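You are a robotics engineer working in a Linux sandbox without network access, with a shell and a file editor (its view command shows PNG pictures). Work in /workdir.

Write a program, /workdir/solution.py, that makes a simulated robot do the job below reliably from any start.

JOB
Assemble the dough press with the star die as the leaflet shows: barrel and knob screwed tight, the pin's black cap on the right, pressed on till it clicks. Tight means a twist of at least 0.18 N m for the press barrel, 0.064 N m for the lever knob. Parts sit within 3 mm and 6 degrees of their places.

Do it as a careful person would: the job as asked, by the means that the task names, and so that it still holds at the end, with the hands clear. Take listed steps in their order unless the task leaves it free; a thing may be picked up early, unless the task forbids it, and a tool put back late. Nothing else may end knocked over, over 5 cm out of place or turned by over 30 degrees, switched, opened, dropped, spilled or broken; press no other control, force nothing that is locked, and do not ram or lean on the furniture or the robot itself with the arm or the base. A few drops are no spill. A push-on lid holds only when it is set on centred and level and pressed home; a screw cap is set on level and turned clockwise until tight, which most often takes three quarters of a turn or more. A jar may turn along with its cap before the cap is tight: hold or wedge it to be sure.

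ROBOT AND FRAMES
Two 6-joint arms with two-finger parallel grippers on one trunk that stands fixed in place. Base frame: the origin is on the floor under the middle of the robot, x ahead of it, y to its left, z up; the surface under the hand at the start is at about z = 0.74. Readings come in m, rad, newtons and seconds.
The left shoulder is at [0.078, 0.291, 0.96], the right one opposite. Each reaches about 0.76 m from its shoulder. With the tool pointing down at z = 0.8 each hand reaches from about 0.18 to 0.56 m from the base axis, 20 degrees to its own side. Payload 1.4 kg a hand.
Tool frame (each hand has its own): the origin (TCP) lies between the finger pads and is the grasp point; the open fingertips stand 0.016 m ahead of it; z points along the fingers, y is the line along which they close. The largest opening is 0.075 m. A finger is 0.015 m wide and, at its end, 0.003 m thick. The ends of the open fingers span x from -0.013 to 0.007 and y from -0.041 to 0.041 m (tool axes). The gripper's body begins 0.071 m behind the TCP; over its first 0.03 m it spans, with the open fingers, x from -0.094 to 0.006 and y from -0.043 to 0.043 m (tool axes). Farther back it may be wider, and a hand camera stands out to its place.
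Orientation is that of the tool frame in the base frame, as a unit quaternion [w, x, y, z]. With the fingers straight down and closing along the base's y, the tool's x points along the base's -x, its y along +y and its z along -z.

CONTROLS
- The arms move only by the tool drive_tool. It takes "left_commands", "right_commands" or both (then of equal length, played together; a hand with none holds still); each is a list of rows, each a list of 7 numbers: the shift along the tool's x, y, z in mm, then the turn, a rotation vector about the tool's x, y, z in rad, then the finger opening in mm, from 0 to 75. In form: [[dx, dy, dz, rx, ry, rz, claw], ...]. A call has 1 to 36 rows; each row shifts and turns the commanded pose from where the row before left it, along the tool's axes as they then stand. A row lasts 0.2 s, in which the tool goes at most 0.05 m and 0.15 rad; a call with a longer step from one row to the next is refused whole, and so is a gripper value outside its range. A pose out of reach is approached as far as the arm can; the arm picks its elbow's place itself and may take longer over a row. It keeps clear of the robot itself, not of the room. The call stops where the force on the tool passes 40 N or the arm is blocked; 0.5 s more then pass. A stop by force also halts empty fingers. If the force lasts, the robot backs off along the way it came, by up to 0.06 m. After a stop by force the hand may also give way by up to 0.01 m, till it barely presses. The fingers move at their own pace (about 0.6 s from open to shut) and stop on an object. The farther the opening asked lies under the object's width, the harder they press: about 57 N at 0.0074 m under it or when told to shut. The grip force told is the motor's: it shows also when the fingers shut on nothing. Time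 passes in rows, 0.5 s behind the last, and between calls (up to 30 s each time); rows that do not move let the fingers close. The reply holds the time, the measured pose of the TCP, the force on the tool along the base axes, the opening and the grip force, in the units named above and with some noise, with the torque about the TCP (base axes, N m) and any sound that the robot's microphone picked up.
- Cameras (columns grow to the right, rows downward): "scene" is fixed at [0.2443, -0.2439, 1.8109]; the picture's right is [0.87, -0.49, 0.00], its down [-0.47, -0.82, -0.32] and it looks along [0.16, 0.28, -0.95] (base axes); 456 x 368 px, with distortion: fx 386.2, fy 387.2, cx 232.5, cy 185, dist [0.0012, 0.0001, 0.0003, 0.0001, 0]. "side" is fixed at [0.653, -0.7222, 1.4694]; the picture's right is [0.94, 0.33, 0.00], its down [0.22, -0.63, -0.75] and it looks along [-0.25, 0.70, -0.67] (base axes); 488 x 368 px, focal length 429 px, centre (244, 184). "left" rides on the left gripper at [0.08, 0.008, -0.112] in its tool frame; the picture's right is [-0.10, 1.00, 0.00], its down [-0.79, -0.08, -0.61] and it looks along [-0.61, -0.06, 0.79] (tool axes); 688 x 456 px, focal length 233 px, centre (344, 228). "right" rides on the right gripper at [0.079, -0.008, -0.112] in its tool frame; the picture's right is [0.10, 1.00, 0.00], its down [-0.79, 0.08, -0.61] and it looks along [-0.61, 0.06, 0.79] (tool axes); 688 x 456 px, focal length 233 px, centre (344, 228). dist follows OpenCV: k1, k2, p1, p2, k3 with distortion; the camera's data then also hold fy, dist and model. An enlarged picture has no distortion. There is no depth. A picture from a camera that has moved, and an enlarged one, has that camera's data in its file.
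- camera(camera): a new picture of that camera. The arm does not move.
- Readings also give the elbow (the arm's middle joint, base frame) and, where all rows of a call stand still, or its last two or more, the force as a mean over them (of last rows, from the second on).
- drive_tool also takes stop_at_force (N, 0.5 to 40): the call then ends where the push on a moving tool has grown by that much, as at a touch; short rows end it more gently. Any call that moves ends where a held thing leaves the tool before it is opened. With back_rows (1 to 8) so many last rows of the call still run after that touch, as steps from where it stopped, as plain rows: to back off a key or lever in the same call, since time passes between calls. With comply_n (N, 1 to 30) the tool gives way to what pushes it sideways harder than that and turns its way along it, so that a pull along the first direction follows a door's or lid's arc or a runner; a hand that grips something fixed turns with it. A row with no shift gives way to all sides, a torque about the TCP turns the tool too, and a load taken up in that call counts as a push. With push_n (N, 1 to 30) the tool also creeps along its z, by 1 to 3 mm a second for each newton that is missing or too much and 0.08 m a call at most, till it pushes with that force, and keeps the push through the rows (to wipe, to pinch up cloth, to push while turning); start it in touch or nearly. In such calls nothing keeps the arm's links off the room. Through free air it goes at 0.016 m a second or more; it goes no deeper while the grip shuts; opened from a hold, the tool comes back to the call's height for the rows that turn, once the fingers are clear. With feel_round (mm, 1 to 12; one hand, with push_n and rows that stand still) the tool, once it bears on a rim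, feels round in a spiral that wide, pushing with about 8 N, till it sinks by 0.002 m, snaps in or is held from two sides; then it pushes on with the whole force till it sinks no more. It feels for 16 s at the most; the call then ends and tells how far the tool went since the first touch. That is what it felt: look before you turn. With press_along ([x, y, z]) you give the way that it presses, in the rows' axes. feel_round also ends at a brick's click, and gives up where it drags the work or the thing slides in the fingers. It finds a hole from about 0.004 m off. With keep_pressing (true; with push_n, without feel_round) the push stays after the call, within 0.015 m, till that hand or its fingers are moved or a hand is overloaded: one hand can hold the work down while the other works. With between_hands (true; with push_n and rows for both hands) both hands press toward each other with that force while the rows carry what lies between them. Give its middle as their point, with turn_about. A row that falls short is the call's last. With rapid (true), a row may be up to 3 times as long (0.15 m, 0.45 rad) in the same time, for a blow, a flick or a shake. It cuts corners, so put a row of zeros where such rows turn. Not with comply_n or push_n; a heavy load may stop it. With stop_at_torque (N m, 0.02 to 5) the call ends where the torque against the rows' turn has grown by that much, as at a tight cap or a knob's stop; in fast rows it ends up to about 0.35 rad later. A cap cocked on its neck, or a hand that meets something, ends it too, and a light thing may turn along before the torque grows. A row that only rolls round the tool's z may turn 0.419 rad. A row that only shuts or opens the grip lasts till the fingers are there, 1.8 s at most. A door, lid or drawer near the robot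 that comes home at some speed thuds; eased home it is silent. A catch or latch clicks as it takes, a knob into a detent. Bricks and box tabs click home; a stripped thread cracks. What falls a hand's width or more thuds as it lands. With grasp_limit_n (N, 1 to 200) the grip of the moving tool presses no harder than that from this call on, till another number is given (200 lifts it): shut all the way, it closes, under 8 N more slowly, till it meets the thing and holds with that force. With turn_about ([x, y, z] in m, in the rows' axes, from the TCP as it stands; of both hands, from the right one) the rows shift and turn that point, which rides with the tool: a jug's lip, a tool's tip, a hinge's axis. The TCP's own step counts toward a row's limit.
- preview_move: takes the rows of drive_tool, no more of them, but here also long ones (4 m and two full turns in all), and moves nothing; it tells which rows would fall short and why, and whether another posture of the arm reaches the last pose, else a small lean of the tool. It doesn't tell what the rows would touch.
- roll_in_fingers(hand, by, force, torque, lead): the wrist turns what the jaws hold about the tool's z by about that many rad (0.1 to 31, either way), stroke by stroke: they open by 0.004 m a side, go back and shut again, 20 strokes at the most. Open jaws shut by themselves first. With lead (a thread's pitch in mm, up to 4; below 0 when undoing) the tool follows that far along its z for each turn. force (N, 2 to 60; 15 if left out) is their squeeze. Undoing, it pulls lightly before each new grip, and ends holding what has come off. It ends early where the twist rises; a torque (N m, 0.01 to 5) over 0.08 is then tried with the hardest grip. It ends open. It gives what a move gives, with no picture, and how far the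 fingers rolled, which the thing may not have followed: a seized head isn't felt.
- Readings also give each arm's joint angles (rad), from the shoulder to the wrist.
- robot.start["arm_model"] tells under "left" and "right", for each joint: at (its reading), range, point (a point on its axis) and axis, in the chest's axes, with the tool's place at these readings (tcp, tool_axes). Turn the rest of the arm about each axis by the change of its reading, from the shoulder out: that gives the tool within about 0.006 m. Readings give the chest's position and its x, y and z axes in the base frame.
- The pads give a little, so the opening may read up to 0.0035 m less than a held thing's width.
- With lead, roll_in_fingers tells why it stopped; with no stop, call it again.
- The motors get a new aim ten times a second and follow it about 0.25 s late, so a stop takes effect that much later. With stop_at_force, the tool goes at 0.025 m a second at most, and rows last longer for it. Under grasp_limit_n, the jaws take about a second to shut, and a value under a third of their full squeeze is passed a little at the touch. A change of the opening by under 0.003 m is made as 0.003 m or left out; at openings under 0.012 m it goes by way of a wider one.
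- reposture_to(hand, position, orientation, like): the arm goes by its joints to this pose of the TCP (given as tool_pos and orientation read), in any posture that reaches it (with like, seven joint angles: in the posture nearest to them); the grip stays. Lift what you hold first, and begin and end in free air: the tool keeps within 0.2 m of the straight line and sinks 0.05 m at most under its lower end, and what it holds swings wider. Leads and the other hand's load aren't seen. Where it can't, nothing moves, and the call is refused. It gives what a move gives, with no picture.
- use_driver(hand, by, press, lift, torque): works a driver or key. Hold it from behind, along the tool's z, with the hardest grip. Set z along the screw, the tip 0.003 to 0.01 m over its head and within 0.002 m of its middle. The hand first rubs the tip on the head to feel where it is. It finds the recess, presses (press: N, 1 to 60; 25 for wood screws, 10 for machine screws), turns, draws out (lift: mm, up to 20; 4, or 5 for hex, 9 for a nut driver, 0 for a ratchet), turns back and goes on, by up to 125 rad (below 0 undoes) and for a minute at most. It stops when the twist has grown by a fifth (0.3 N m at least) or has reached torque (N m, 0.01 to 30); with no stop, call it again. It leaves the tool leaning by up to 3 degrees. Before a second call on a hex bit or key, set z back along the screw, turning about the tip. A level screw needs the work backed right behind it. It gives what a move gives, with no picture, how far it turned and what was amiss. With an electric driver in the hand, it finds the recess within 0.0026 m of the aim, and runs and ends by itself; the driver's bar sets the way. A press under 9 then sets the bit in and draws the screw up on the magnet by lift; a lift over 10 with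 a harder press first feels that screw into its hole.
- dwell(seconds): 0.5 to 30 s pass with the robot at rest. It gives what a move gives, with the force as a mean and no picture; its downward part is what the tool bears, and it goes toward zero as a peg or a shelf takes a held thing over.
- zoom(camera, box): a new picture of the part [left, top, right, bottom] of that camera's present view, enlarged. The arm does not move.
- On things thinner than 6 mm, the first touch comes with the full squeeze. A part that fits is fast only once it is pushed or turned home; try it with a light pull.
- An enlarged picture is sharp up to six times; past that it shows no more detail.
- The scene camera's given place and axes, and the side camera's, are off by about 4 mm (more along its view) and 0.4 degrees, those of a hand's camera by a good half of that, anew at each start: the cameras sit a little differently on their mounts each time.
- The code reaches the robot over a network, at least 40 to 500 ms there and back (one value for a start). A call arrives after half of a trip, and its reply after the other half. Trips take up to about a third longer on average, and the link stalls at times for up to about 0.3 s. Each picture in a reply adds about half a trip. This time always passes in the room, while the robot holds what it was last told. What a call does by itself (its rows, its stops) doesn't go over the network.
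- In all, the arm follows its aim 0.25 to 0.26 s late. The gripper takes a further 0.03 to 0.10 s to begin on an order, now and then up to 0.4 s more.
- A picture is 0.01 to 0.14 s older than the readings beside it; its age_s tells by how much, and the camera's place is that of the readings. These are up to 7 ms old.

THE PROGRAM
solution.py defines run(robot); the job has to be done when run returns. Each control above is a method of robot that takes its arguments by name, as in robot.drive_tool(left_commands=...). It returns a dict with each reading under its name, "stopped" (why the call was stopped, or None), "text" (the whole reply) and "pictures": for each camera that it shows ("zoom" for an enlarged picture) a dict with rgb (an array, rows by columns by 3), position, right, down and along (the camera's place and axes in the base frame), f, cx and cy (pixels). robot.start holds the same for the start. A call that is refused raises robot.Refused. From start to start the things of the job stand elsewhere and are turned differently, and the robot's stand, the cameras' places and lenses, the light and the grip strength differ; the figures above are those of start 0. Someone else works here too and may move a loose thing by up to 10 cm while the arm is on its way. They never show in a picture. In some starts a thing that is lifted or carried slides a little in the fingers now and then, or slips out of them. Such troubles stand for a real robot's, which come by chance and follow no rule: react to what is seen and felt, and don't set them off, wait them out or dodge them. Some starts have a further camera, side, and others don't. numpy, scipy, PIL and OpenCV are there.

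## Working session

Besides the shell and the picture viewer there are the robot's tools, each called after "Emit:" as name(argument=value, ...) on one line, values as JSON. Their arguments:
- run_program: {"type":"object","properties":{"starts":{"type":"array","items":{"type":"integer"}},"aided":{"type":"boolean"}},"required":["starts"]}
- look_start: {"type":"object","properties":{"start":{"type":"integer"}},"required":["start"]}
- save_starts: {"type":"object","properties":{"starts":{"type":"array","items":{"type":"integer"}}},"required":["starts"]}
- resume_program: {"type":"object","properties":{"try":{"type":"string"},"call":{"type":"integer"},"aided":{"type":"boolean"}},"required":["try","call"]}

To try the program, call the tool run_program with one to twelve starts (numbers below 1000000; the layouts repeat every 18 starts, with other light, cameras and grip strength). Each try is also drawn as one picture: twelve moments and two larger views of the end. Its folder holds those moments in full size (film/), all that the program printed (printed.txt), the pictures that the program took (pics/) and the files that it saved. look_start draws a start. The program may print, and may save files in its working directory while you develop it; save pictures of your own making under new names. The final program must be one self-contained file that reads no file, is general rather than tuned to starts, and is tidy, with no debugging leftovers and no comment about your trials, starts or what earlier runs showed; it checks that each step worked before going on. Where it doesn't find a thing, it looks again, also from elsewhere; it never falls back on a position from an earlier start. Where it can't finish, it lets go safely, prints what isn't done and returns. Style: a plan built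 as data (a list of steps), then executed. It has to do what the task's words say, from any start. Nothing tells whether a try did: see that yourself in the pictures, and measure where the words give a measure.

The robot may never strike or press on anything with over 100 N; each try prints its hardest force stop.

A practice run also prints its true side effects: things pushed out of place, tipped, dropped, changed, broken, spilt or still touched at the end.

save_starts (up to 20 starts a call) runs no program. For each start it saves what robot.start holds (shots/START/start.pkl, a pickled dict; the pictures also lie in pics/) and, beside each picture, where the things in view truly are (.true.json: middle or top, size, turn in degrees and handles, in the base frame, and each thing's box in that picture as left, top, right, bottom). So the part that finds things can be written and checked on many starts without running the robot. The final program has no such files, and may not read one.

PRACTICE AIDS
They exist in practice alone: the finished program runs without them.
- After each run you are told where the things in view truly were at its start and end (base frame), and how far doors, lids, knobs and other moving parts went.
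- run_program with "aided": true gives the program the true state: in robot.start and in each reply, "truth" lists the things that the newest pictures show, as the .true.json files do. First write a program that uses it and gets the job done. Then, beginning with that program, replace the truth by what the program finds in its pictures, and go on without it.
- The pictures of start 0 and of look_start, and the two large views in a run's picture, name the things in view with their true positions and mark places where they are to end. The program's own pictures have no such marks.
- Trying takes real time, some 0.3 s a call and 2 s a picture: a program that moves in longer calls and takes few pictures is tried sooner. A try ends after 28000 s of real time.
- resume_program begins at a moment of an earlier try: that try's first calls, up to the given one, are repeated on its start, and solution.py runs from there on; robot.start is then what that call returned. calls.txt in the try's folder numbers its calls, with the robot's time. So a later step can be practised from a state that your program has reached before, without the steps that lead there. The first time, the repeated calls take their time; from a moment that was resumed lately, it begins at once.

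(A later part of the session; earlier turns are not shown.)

View /workdir/view/a.png

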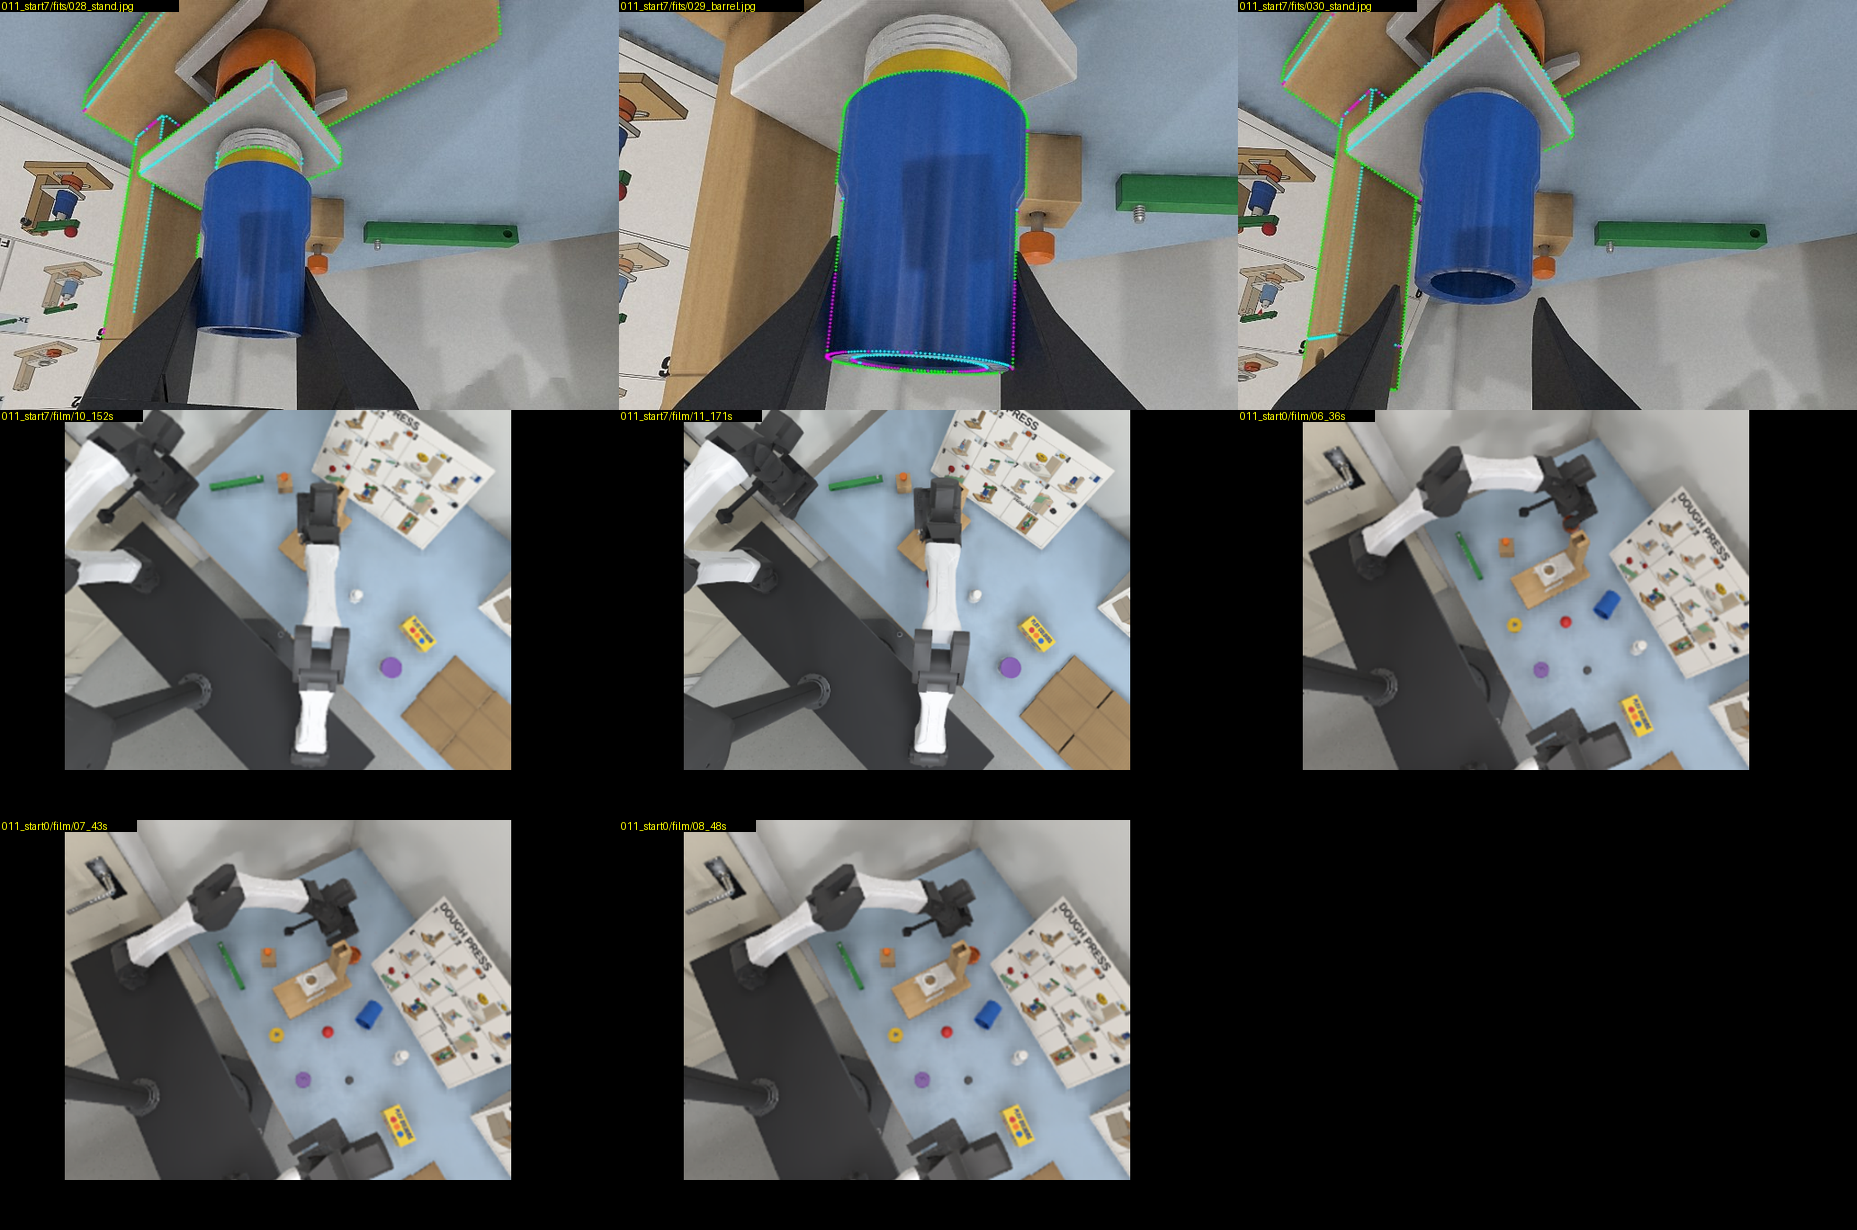

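```bash
cd /workdir; ls; wc -l src/* exp/* tools/*; cat src/a_head.py src/b_kin.py
```

```text
exp
pics
runs
shots
solution.py
src
start0
tools
view
    99 src/a_head.py
    52 src/b_kin.py
   169 src/c_shapes.py
    98 src/d_parts.py
   237 src/e_vision.py
   161 src/f_arms.py
   197 src/g_cell.py
   132 src/h_grips.py
   105 src/i_handle.py
    66 src/j_steps.py
     5 exp/base.py
    37 exp/calib.py
    78 exp/dev.py
    50 exp/e1.py
    25 exp/e2.py
    45 exp/e3.py
    23 exp/e4.py
    30 exp/e5.py
    26 exp/e6.py
    21 tools/am.py
    74 tools/bp.py
    10 tools/build.py
    23 tools/dims.pkl
   138 tools/err.pkl
    10 tools/lay.py
    10 tools/lay2.py
     4 tools/lib.py
    21 tools/m1.py
     4 tools/m2.py
    12 tools/m3.py
    11 tools/m4.py
    13 tools/m5.py
     7 tools/m6.py
    25 tools/m7.py
    14 tools/mont.py
    13 tools/ortho.py
    10 tools/raw.py
     9 tools/refit.py
    12 tools/t1.py
    31 tools/t10.py
     9 tools/t11.py
     5 tools/t12.py
    23 tools/t2.py
    27 tools/t3.py
    15 tools/t4.py
    21 tools/t5.py
    58 tools/t6.py
    14 tools/t7.py
    25 tools/t8.py
    15 tools/t9.py
  2319 total
"""Assembles the dough press. Lengths are in millimetres, angles in radians, poses are 4x4 matrices."""
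import itertools

import cv2
import numpy as np
from scipy.spatial import ConvexHull
from scipy.spatial.distance import cdist
from scipy.spatial.transform import Rotation

TABLE_Z = 740.0
EX, EY, EZ = np.eye(3)
DEG = np.pi / 180


class Trouble(Exception):
    """A step did not work."""


# ---------------------------------------------------------------- poses

def unit(v):
    v = np.asarray(v, float)
    return v / np.maximum(np.linalg.norm(v, axis=-1, keepdims=True), 1e-12)


def pose(rotation=None, place=(0, 0, 0)):
    out = np.eye(4)
    if rotation is not None:
        out[:3, :3] = rotation
    out[:3, 3] = place
    return out


def shift(x=0.0, y=0.0, z=0.0):
    return pose(None, (x, y, z))


def turn(axis, angle=1.0):
    return pose(cv2.Rodrigues(np.asarray(axis, float) * angle)[0])


def turns(axis, angles):
    """A stack of turns about one unit axis."""
    angles, cross = np.asarray(angles, float)[..., None, None], np.zeros((4, 4))
    cross[:3, :3] = np.cross(np.eye(3), axis)
    return np.eye(4) + np.sin(angles) * cross + (1 - np.cos(angles)) * cross @ cross


def invert(a):
    return pose(a[:3, :3].T, -a[:3, :3].T @ a[:3, 3])


def carry(a, points):
    points = np.asarray(points, float)
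    return points @ np.swapaxes(a[..., :3, :3], -1, -2) + (a[:, None, :3, 3] if a.ndim > 2 else a[:3, 3])


def rotvec(a):
    return Rotation.from_matrix(a[:3, :3]).as_rotvec()


def step_pose(v):
    """Pose of a shift v[:3] and a rotation vector v[3:]."""
    return pose(turn(v[3:6])[:3, :3], v[:3])


def step_between(a, b):
    d = invert(a) @ b
    return np.r_[d[:3, 3], rotvec(d)]


def blend(a, b, share):
    return a @ step_pose(step_between(a, b) * share)


def yaw_of(a):
    return np.arctan2(a[1, 0], a[0, 0])


def wrap(angle):
    return (angle + np.pi) % (2 * np.pi) - np.pi


def angle_between(u, v):
    return np.arccos(np.clip(unit(u) @ unit(v), -1, 1))


def swing(u, v):
    """The least rotation that takes direction u to direction v."""
    return turn(unit(np.cross(u, v)), angle_between(u, v))


def on_table(x, y, yaw=0.0):
    return shift(x, y, TABLE_Z) @ turn(EZ, yaw)


def down(yaw=0.0, pitch=0.0, lean=0.0):
    """Tool pointing down with its body toward yaw; pitch swings the fingers that way, lean to the left of it."""
    return turn(EZ, yaw) @ turn(EX, lean) @ turn(EY, np.pi - pitch)


# ---------------------------------------------------------------- arm kinematics

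SIDES = {"left": 1, "right": -1}
JOINT_LOW = np.array([-2.55, -1.536, -1.536, -1.536, -1.536, -2.059])
JOINT_HIGH = np.array([2.55, 2.059, 1.483, 1.536, 1.536, 2.059])
JOINT_AXES = np.array([EZ, EY, EY, EY, EZ, EX])
LINKS = np.array([[60, 0, 960], [20, 0, 0], [0, 0, 264], [245, 0, 60], [74, 0, 0], [0, 0, 0]], float)
WRIST_TO_TOOL = pose([[0, 0, 1], [0, 1, 0], [-1, 0, 0]], (166.3, 0, -44.0))


def joint_frames(hand, joints):
    """The frames behind each of the six joints, then the tool; joints may be a stack."""
    frames, frame = [], shift(y=300 * SIDES[hand])
    for link, axis, angle in zip(LINKS, JOINT_AXES, np.transpose(joints)):
        frame = frame @ shift(*link) @ turns(axis, angle)
        frames.append(frame)
    return frames + [frame @ WRIST_TO_TOOL]


def tool_at(hand, joints):
    return joint_frames(hand, joints)[-1]


def joints_for(hand, tool):
    """Joint angles of the elbow-up posture for a tool pose or a stack of them; nan beyond the arm's length."""
    wrist = tool @ invert(WRIST_TO_TOOL)
    x, y, z = (wrist[..., :3, 3] - [60, 300 * SIDES[hand], 960]).T
    base = np.arctan2(y, x)
    r = turns(EZ, -base) @ wrist
    pitch, roll = np.arctan2(-r[..., 2, 0], r[..., 0, 0]), np.arctan2(-r[..., 1, 2], r[..., 1, 1])
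    yaw = np.arcsin(np.clip(r[..., 1, 0], -1, 1))
    out, up = np.hypot(x, y) - 20 - 74 * np.cos(pitch), z + 74 * np.sin(pitch)
    upper, fore, span = 264.0, np.hypot(245, 60), np.hypot(out, up)
    with np.errstate(invalid="ignore"):
        shoulder = np.arctan2(out, up) - np.arccos((upper ** 2 + span ** 2 - fore ** 2) / (2 * upper * span))
        elbow = np.arccos((span ** 2 - upper ** 2 - fore ** 2) / (2 * upper * fore)) - np.arctan2(245, 60)
    return np.stack([base, shoulder, elbow, wrap(pitch - shoulder - elbow), yaw, roll], -1)


def joint_room(joints):
    """How far the nearest joint is from its end; a nearly straight elbow or folded wrist counts as near its end."""
    rooms = np.minimum(joints - JOINT_LOW, JOINT_HIGH - joints).min(-1)
    rooms = np.minimum(rooms, np.minimum(0.5 * (joints[..., 2] + 1.1), 1.35 - np.abs(joints[..., 4])))
    return np.nan_to_num(rooms, nan=-1.0)


def jacobian(hand, joints, point):
    """Speed of a point that rides with the tool (m) and the tool's turning, for each joint's speed."""
    axes = [(frame[:3, :3] @ axis, frame[:3, 3]) for frame, axis in zip(joint_frames(hand, joints), JOINT_AXES)]
    return np.array([np.r_[np.cross(axis, point - origin) / 1000, axis] for axis, origin in axes]).T
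```

```bash
cd /workdir; cat src/c_shapes.py src/d_parts.py
```

```text
# ---------------------------------------------------------------- shapes

ROOMY = 25.0


def along_line(a, b, step):
    n = max(int(np.linalg.norm(b - a) / step), 1)
    return a + ((np.arange(n) + 0.5) / n)[:, None] * (b - a), np.tile(unit(b - a), (n, 1))


def along_circle(radius, step):
    n = max(int(2 * np.pi * radius / step), 12)
    a = (np.arange(n) + 0.5) * 2 * np.pi / n
    return radius * np.c_[np.cos(a), np.sin(a), 0 * a], np.c_[-np.sin(a), np.cos(a), 0 * a]


def points_as_balls(points, radius=0.0):
    return np.c_[points, np.full(len(points), radius)]


class Convex:
    """The hull of some corners; it hides and blocks things but has no edges to look for."""
    smooth = False

    def __init__(self, paint, corners):
        self.paint, self.corners = paint, np.array(corners, float)
        planes = ConvexHull(self.corners).equations
        self.planes = planes[np.unique(planes.round(4) + 0.0, axis=0, return_index=True)[1]]

    def hit(self, eye, rays):
        rate, height = rays @ self.planes[:, :3].T, self.planes[:, :3] @ eye + self.planes[:, 3]
        t = -height / np.where(np.abs(rate) < 1e-9, 1e-9, rate)
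        enter, leave = np.where(rate < -1e-9, t, 0).max(1), np.where(rate < -1e-9, np.inf, t).min(1)
        return np.where(enter < leave, enter, np.inf)

    def distance(self, points):
        return (points @ self.planes[:, :3].T + self.planes[:, 3]).max(1)

    def edges(self, eye, step):
        return []


class Block(Convex):
    """A box with slightly rounded edges."""

    def __init__(self, paint, x, y, z, rounding=0.5, plain=False):
        self.paint, self.rounding, self.plain = paint, rounding, plain
        self.low, self.high = np.array([x, y, z], float).T
        self.corners = np.array(list(itertools.product(x, y, z)), float)
        self.planes = np.r_[np.c_[np.eye(3), -self.high], np.c_[-np.eye(3), self.low]]

    def distance(self, points):
        d = np.maximum(self.low - points, points - self.high)
        return np.linalg.norm(np.maximum(d, 0), axis=1) + np.minimum(d.max(1), 0)

    def balls(self):
        sides = [(a, b) for a, b in itertools.combinations(self.corners, 2) if (a != b).sum() == 1]
        return points_as_balls(np.concatenate([self.corners] + [along_line(a, b, 14)[0] for a, b in sides]))

    def edges(self, eye, step):
        out, core = [], (self.low + self.rounding, self.high - self.rounding)
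        for k, i, j in itertools.product(range(3), (0, 1), (0, 1)) if not self.plain else ():
            u, v = (k + 1) % 3, (k + 2) % 3
            a, outward = core[0].copy(), np.zeros(3)
            a[u], a[v], outward[u], outward[v] = core[i][u], core[j][v], 2 * i - 1, 2 * j - 1
            b = a.copy()
            b[k] = core[1][k]
            facing = (eye - a)[[u, v]] * outward[[u, v]] > 0
            if not facing.any():
                continue
            if not facing.all():
                across = np.cross(np.eye(3)[k], eye - a)
                outward = across * np.sign(across @ outward)
            points, tangents = along_line(a, b, step)
            out.append((points + self.rounding * unit(outward), tangents))
        return out


class Turned:
    """A body of revolution about its frame's z. The profile lists (radius, z); rims names those that show.

    A smooth one shows its rims only against the background.
    """

    def __init__(self, paint, profile, frame=None, rims=None, smooth=False):
        self.paint, self.profile, self.smooth = paint, np.array(profile, float), smooth
        self.frame = np.eye(4) if frame is None else frame
        self.back = invert(self.frame)
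        self.rims = self.profile if rims is None else self.profile[list(rims)]
        self.spans = list(zip(self.profile, np.roll(self.profile, -1, 0)))
        self.radius, self.z = self.profile[:, 0].max(), (self.profile[:, 1].min(), self.profile[:, 1].max())
        r = self.radius
        self.corners = carry(self.frame, list(itertools.product((-r, r), (-r, r), self.z)))

    def hit(self, eye, rays):
        o, d = carry(self.back, eye), rays @ self.back[:3, :3].T
        dd, od, oo = (d[:, :2] ** 2).sum(1), d[:, :2] @ o[:2], o[:2] @ o[:2]
        nearest = np.full(len(d), np.inf)
        with np.errstate(all="ignore"):
            for (r0, z0), (r1, z1) in self.spans:
                if z0 == z1:
                    t = (z0 - o[2]) / d[:, 2]
                    square = oo + 2 * od * t + dd * t * t
                    found = [(t, (square - r0 * r0) * (square - r1 * r1) <= 0)]
                else:
                    slope = (r1 - r0) / (z1 - z0)
                    r, dr = r0 + slope * (o[2] - z0), slope * d[:, 2]
                    a, b, c = dd - dr * dr, od - r * dr, oo - r * r
                    root = np.sqrt(b * b - a * c)
                    found = [(t, (o[2] + t * d[:, 2] - z0) * (o[2] + t * d[:, 2] - z1) <= 0)
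                             for t in ((-b - root) / a, (-b + root) / a)]
                for t, within in found:
                    nearest = np.where(within & (t > 0) & (t < nearest), t, nearest)
        return nearest

    def distance(self, points):
        p = carry(self.back, points)
        d = np.c_[np.hypot(p[:, 0], p[:, 1]) - self.radius, np.maximum(self.z[0] - p[:, 2], p[:, 2] - self.z[1])]
        return np.linalg.norm(np.maximum(d, 0), axis=1) + np.minimum(d.max(1), 0)

    def balls(self):
        heights = np.linspace(*self.z, 2 + int((self.z[1] - self.z[0]) / 20))
        return points_as_balls(carry(self.frame, np.concatenate([along_circle(self.radius, 12)[0] + z * EZ for z in heights])))

    def edges(self, eye, step):
        o, out = carry(self.back, eye), []
        for r, z in self.rims:
            if r > 0:
                points, tangents = along_circle(r, step)
                out.append((points + z * EZ, tangents))
        for (r0, z0), (r1, z1) in self.spans:
            if z1 - z0 < 2 or r0 == 0:
                continue
            cos = (r0 + (r1 - r0) / (z1 - z0) * (o[2] - z0)) / max(np.hypot(o[0], o[1]), 1e-6)
            for sign in (-1, 1) if abs(cos) < 1 else ():
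                a = np.arctan2(o[1], o[0]) + sign * np.arccos(cos)
                radial = np.array([np.cos(a), np.sin(a), 0])
                out.append(along_line(r0 * radial + z0 * EZ, r1 * radial + z1 * EZ, step))
        return [(carry(self.frame, p), t @ self.frame[:3, :3].T) for p, t in out]


class Body:
    """Shapes at a pose."""

    def __init__(self, shapes, at):
        self.shapes, self.at = shapes, at

    def corners(self):
        return carry(self.at, np.concatenate([shape.corners for shape in self.shapes]))

    def balls(self):
        return carry_balls(self.at, np.concatenate([shape.balls() for shape in self.shapes]))

    def gaps(self, balls):
        """The free space between each ball and the body, as far as it is small."""
        points, out = carry(invert(self.at), balls[:, :3]), np.full(len(balls), ROOMY)
        for shape in self.shapes:
            reach = balls[:, 3:] + ROOMY
            near = np.flatnonzero(((points > shape.corners.min(0) - reach) & (points < shape.corners.max(0) + reach)).all(1))
            if len(near):
                out[near] = np.minimum(out[near], shape.distance(points[near]) - balls[near, 3])
        return out


def carry_balls(at, balls):
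    centres = carry(at, balls[:, :3])
    return np.concatenate([centres, np.broadcast_to(balls[:, 3:], centres.shape[:-1] + (1,))], -1)


# ---------------------------------------------------------------- the parts and the hand

# The stand's frame lies under the middle of its base, with y toward the post and x to the leaflet's right.
BASE_TOP, NECK_TOP, SLOT_FLOOR, POST_TOP = 19.6, 83.9, 168.9, 194.0
NECK_Y, POST_Y, POST_HALF, SLOT_HALF, SLOT_END = -7.8, (61.6, 97.2), 20.3, 8.45, 88.7
PIVOT = np.array([0, 77.7, 179.8])
STUD = np.array([0, -70.7, 22.0])

# Each loose part has its frame under the middle of its foot, with z along its axis.
SHAPES = {
    "stand": [Block("wood", (-55, 55), (-107.5, 107.5), (2.7, BASE_TOP), 2.0),
              Block("wood", (-20.1, 20.1), POST_Y, (BASE_TOP, SLOT_FLOOR), 1.2),
              Block("wood", (-POST_HALF, -SLOT_HALF), POST_Y, (SLOT_FLOOR, POST_TOP), 0.8),
              Block("wood", (SLOT_HALF, POST_HALF), POST_Y, (SLOT_FLOOR, POST_TOP), 0.8),
              Block("wood", (-SLOT_HALF, SLOT_HALF), (SLOT_END, POST_Y[1]), (SLOT_FLOOR, POST_TOP)),
              Block("white", (-30.9, 30.9), (-38.6, POST_Y[0]), (60, 71.9)),
              Turned("white", [(14.8, 71.9), (21.9, 71.9), (21.9, 83), (16.5, NECK_TOP), (14.8, 82.4)], shift(y=NECK_Y), (2, 4)),
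              Block("white", (28.5, 35.5), (-39.5, 26.5), (BASE_TOP, 25.6), plain=True),
              Block("white", (-35.5, -28.5), (-39.5, 26.5), (BASE_TOP, 25.6), plain=True),
              Block("white", (-28.5, 28.5), (20.3, 26.5), (BASE_TOP, 25.6), plain=True)],
    "dish": [Turned("rust", [(0, 0), (26.8, 0), (27, 21.4), (24.9, 21.4), (24.9, 2.5), (0, 2.5)], rims=(1, 2, 3))],
    "die": [Turned("yellow", [(0, 0), (14.4, 0), (14.4, 6), (21.5, 6), (21.5, 14), (20.5, 15), (0, 15)], rims=(3, 4, 5))],
    "barrel": [Turned("blue", [(22.8, 0), (27, 0), (27, 22), (24.6, 25), (24.6, 69.7), (18, 69.7), (18, 20), (22.8, 20)],
                      rims=(0, 1, 4, 5))],
    "piston": [Turned("white", [(0, 0), (16, 0), (17.4, 1.5), (17.4, 42), (12.1, 42), (12.1, 72), (9, 75), (0, 75)],
                      rims=(1, 2, 3, 5, 6))],
    "lever": [Block("green", (-7.95, 7.95), (-84, 84), (0, STUD[2]), 0.9),
              Turned("steel", [(0, 0), (3.9, 0), (3.9, 10.7), (0, 10.7)], shift(*STUD), (2,))],
    "pin": [Turned("steel", [(0, 0), (2.5, 0), (4, 1.5), (4, 54.8), (0, 54.8)], rims=(1, 2)),
            Turned("orange", [(0, 54.8), (10.9, 54.8), (10.9, 68), (9.1, 70), (0, 70)])],
    "cap": [Turned("black", [(0, 0), (9.8, 0), (10.8, 1), (10.8, 16.1), (9, 18.1), (0, 18.1)], rims=(1, 2, 3, 4))],
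    "knob": [Turned("red", [(0, 0), (8.8, 0), (14.7, 5.4), (17.1, 12.3), (17.1, 21.3), (14.9, 28.2), (9.2, 33.3), (0, 33.3)],
                    smooth=True)],
    "block": [Block("wood", (-22, 22), (-22, 22), (0, 44.7), 1.0)],
}

# Where each part ends, in the stand's frame.
SEATS = {
    "dish": shift(0, -7, BASE_TOP),
    "die": shift(0, NECK_Y, NECK_TOP - 6),
    "barrel": shift(0, NECK_Y, 73.5),
    "piston": shift(0, NECK_Y, NECK_TOP + 9),
    "lever": shift(0, SLOT_END - 84, SLOT_FLOOR),
    "pin": shift(*PIVOT) @ turn(EY, -90 * DEG) @ shift(z=POST_HALF - 54.8),
    "cap": shift(*PIVOT) @ turn(EY, 90 * DEG) @ shift(z=POST_HALF),
    "knob": shift(0, SLOT_END - 84, SLOT_FLOOR) @ shift(*STUD),
}

# Sections of a finger: z, its x from and to, and its thickness at these two edges.
FINGER = np.array([(16, -6.5, 5.5, 3, 3), (-19, -40, 6, 6, 14), (-43, -86, 6, 10, 26), (-66, -92, 6, 14, 33)], float)
HAND_BALLS = np.array([(x, y, -80, 18) for x in (-82, -57, -32, -7) for y in (-34, -11, 11, 34)]
                      + [(-75, y, -95, 22) for y in (-14, 14)] + [(-44, 0, z, 38) for z in (-110, -140, -170)]
                      + [(x, 0, -122, 14) for x in (5, 25, 45, 65)] + [(88, 0, -123, 27)], float)


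def finger_section(z):
    low, high, thin, thick = [np.interp(-z, -FINGER[:, 0], column) for column in FINGER[:, 1:].T]
    return np.array([(low, 0, z), (high, 0, z), (high, thick, z), (low, thin, z)])


def finger_skin():
    points = []
    for z in (16, 10, 4, -3, -11, -21, -33, -45, -56, -66):
        corners = finger_section(z)
        for a, b in zip(corners, np.roll(corners, -1, 0)):
            points += list(np.linspace(a, b, 1 + int(np.linalg.norm(b - a) / (11 - z / 8)), endpoint=False))
    return np.array(points)


FINGER_SKIN = finger_skin()


def hand_balls(gap):
    """Balls that cover the hand, in the tool frame, with its fingers this far apart."""
    skin = np.c_[FINGER_SKIN + [0, gap / 2, 0], np.clip(-FINGER_SKIN[:, 2] / 20, 0, 3)]
    return np.r_[skin, skin * [1, -1, 1, 1], HAND_BALLS]


def hand_shapes(gap):
    """The hand as far as it hides things from its own camera."""
    pieces = [np.r_[finger_section(a), finger_section(b)] + [0, gap / 2, 0] for a, b in zip(FINGER[:, 0], FINGER[1:, 0])]
    return ([Convex("hand", piece * [1, sign, 1]) for sign in (-1, 1) for piece in pieces]
            + [Block("hand", (-96, 8), (-48, 48), (-101, -64), plain=True)])


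def link_balls(frames):
    """Balls that cover the links, for a stack of joint frames."""
    local = [(1, [(0, 0, z, 48) for z in (130, 200, 264)]), (2, [(x, 0, 55, 50) for x in (50, 115, 180, 245)]),
             (3, [(40, 0, 40, 48), (74, 0, 65, 48), (74, 0, 0, 45)])]
    return np.concatenate([carry_balls(frames[i], np.array(balls, float)) for i, balls in local], -2)


# The robot's own plate and pole, and the wall with its door on the left.
ROOM = Body([Block("hand", (-60, 145), (-410, 410), (840, 897)), Block("hand", (-35, 35), (-35, 35), (897, 1500)),
             Block("white", (-400, 1000), (480, 600), (0, 1800)), Block("white", (-400, 220), (435, 600), (980, 1060))],
            np.eye(4))
```

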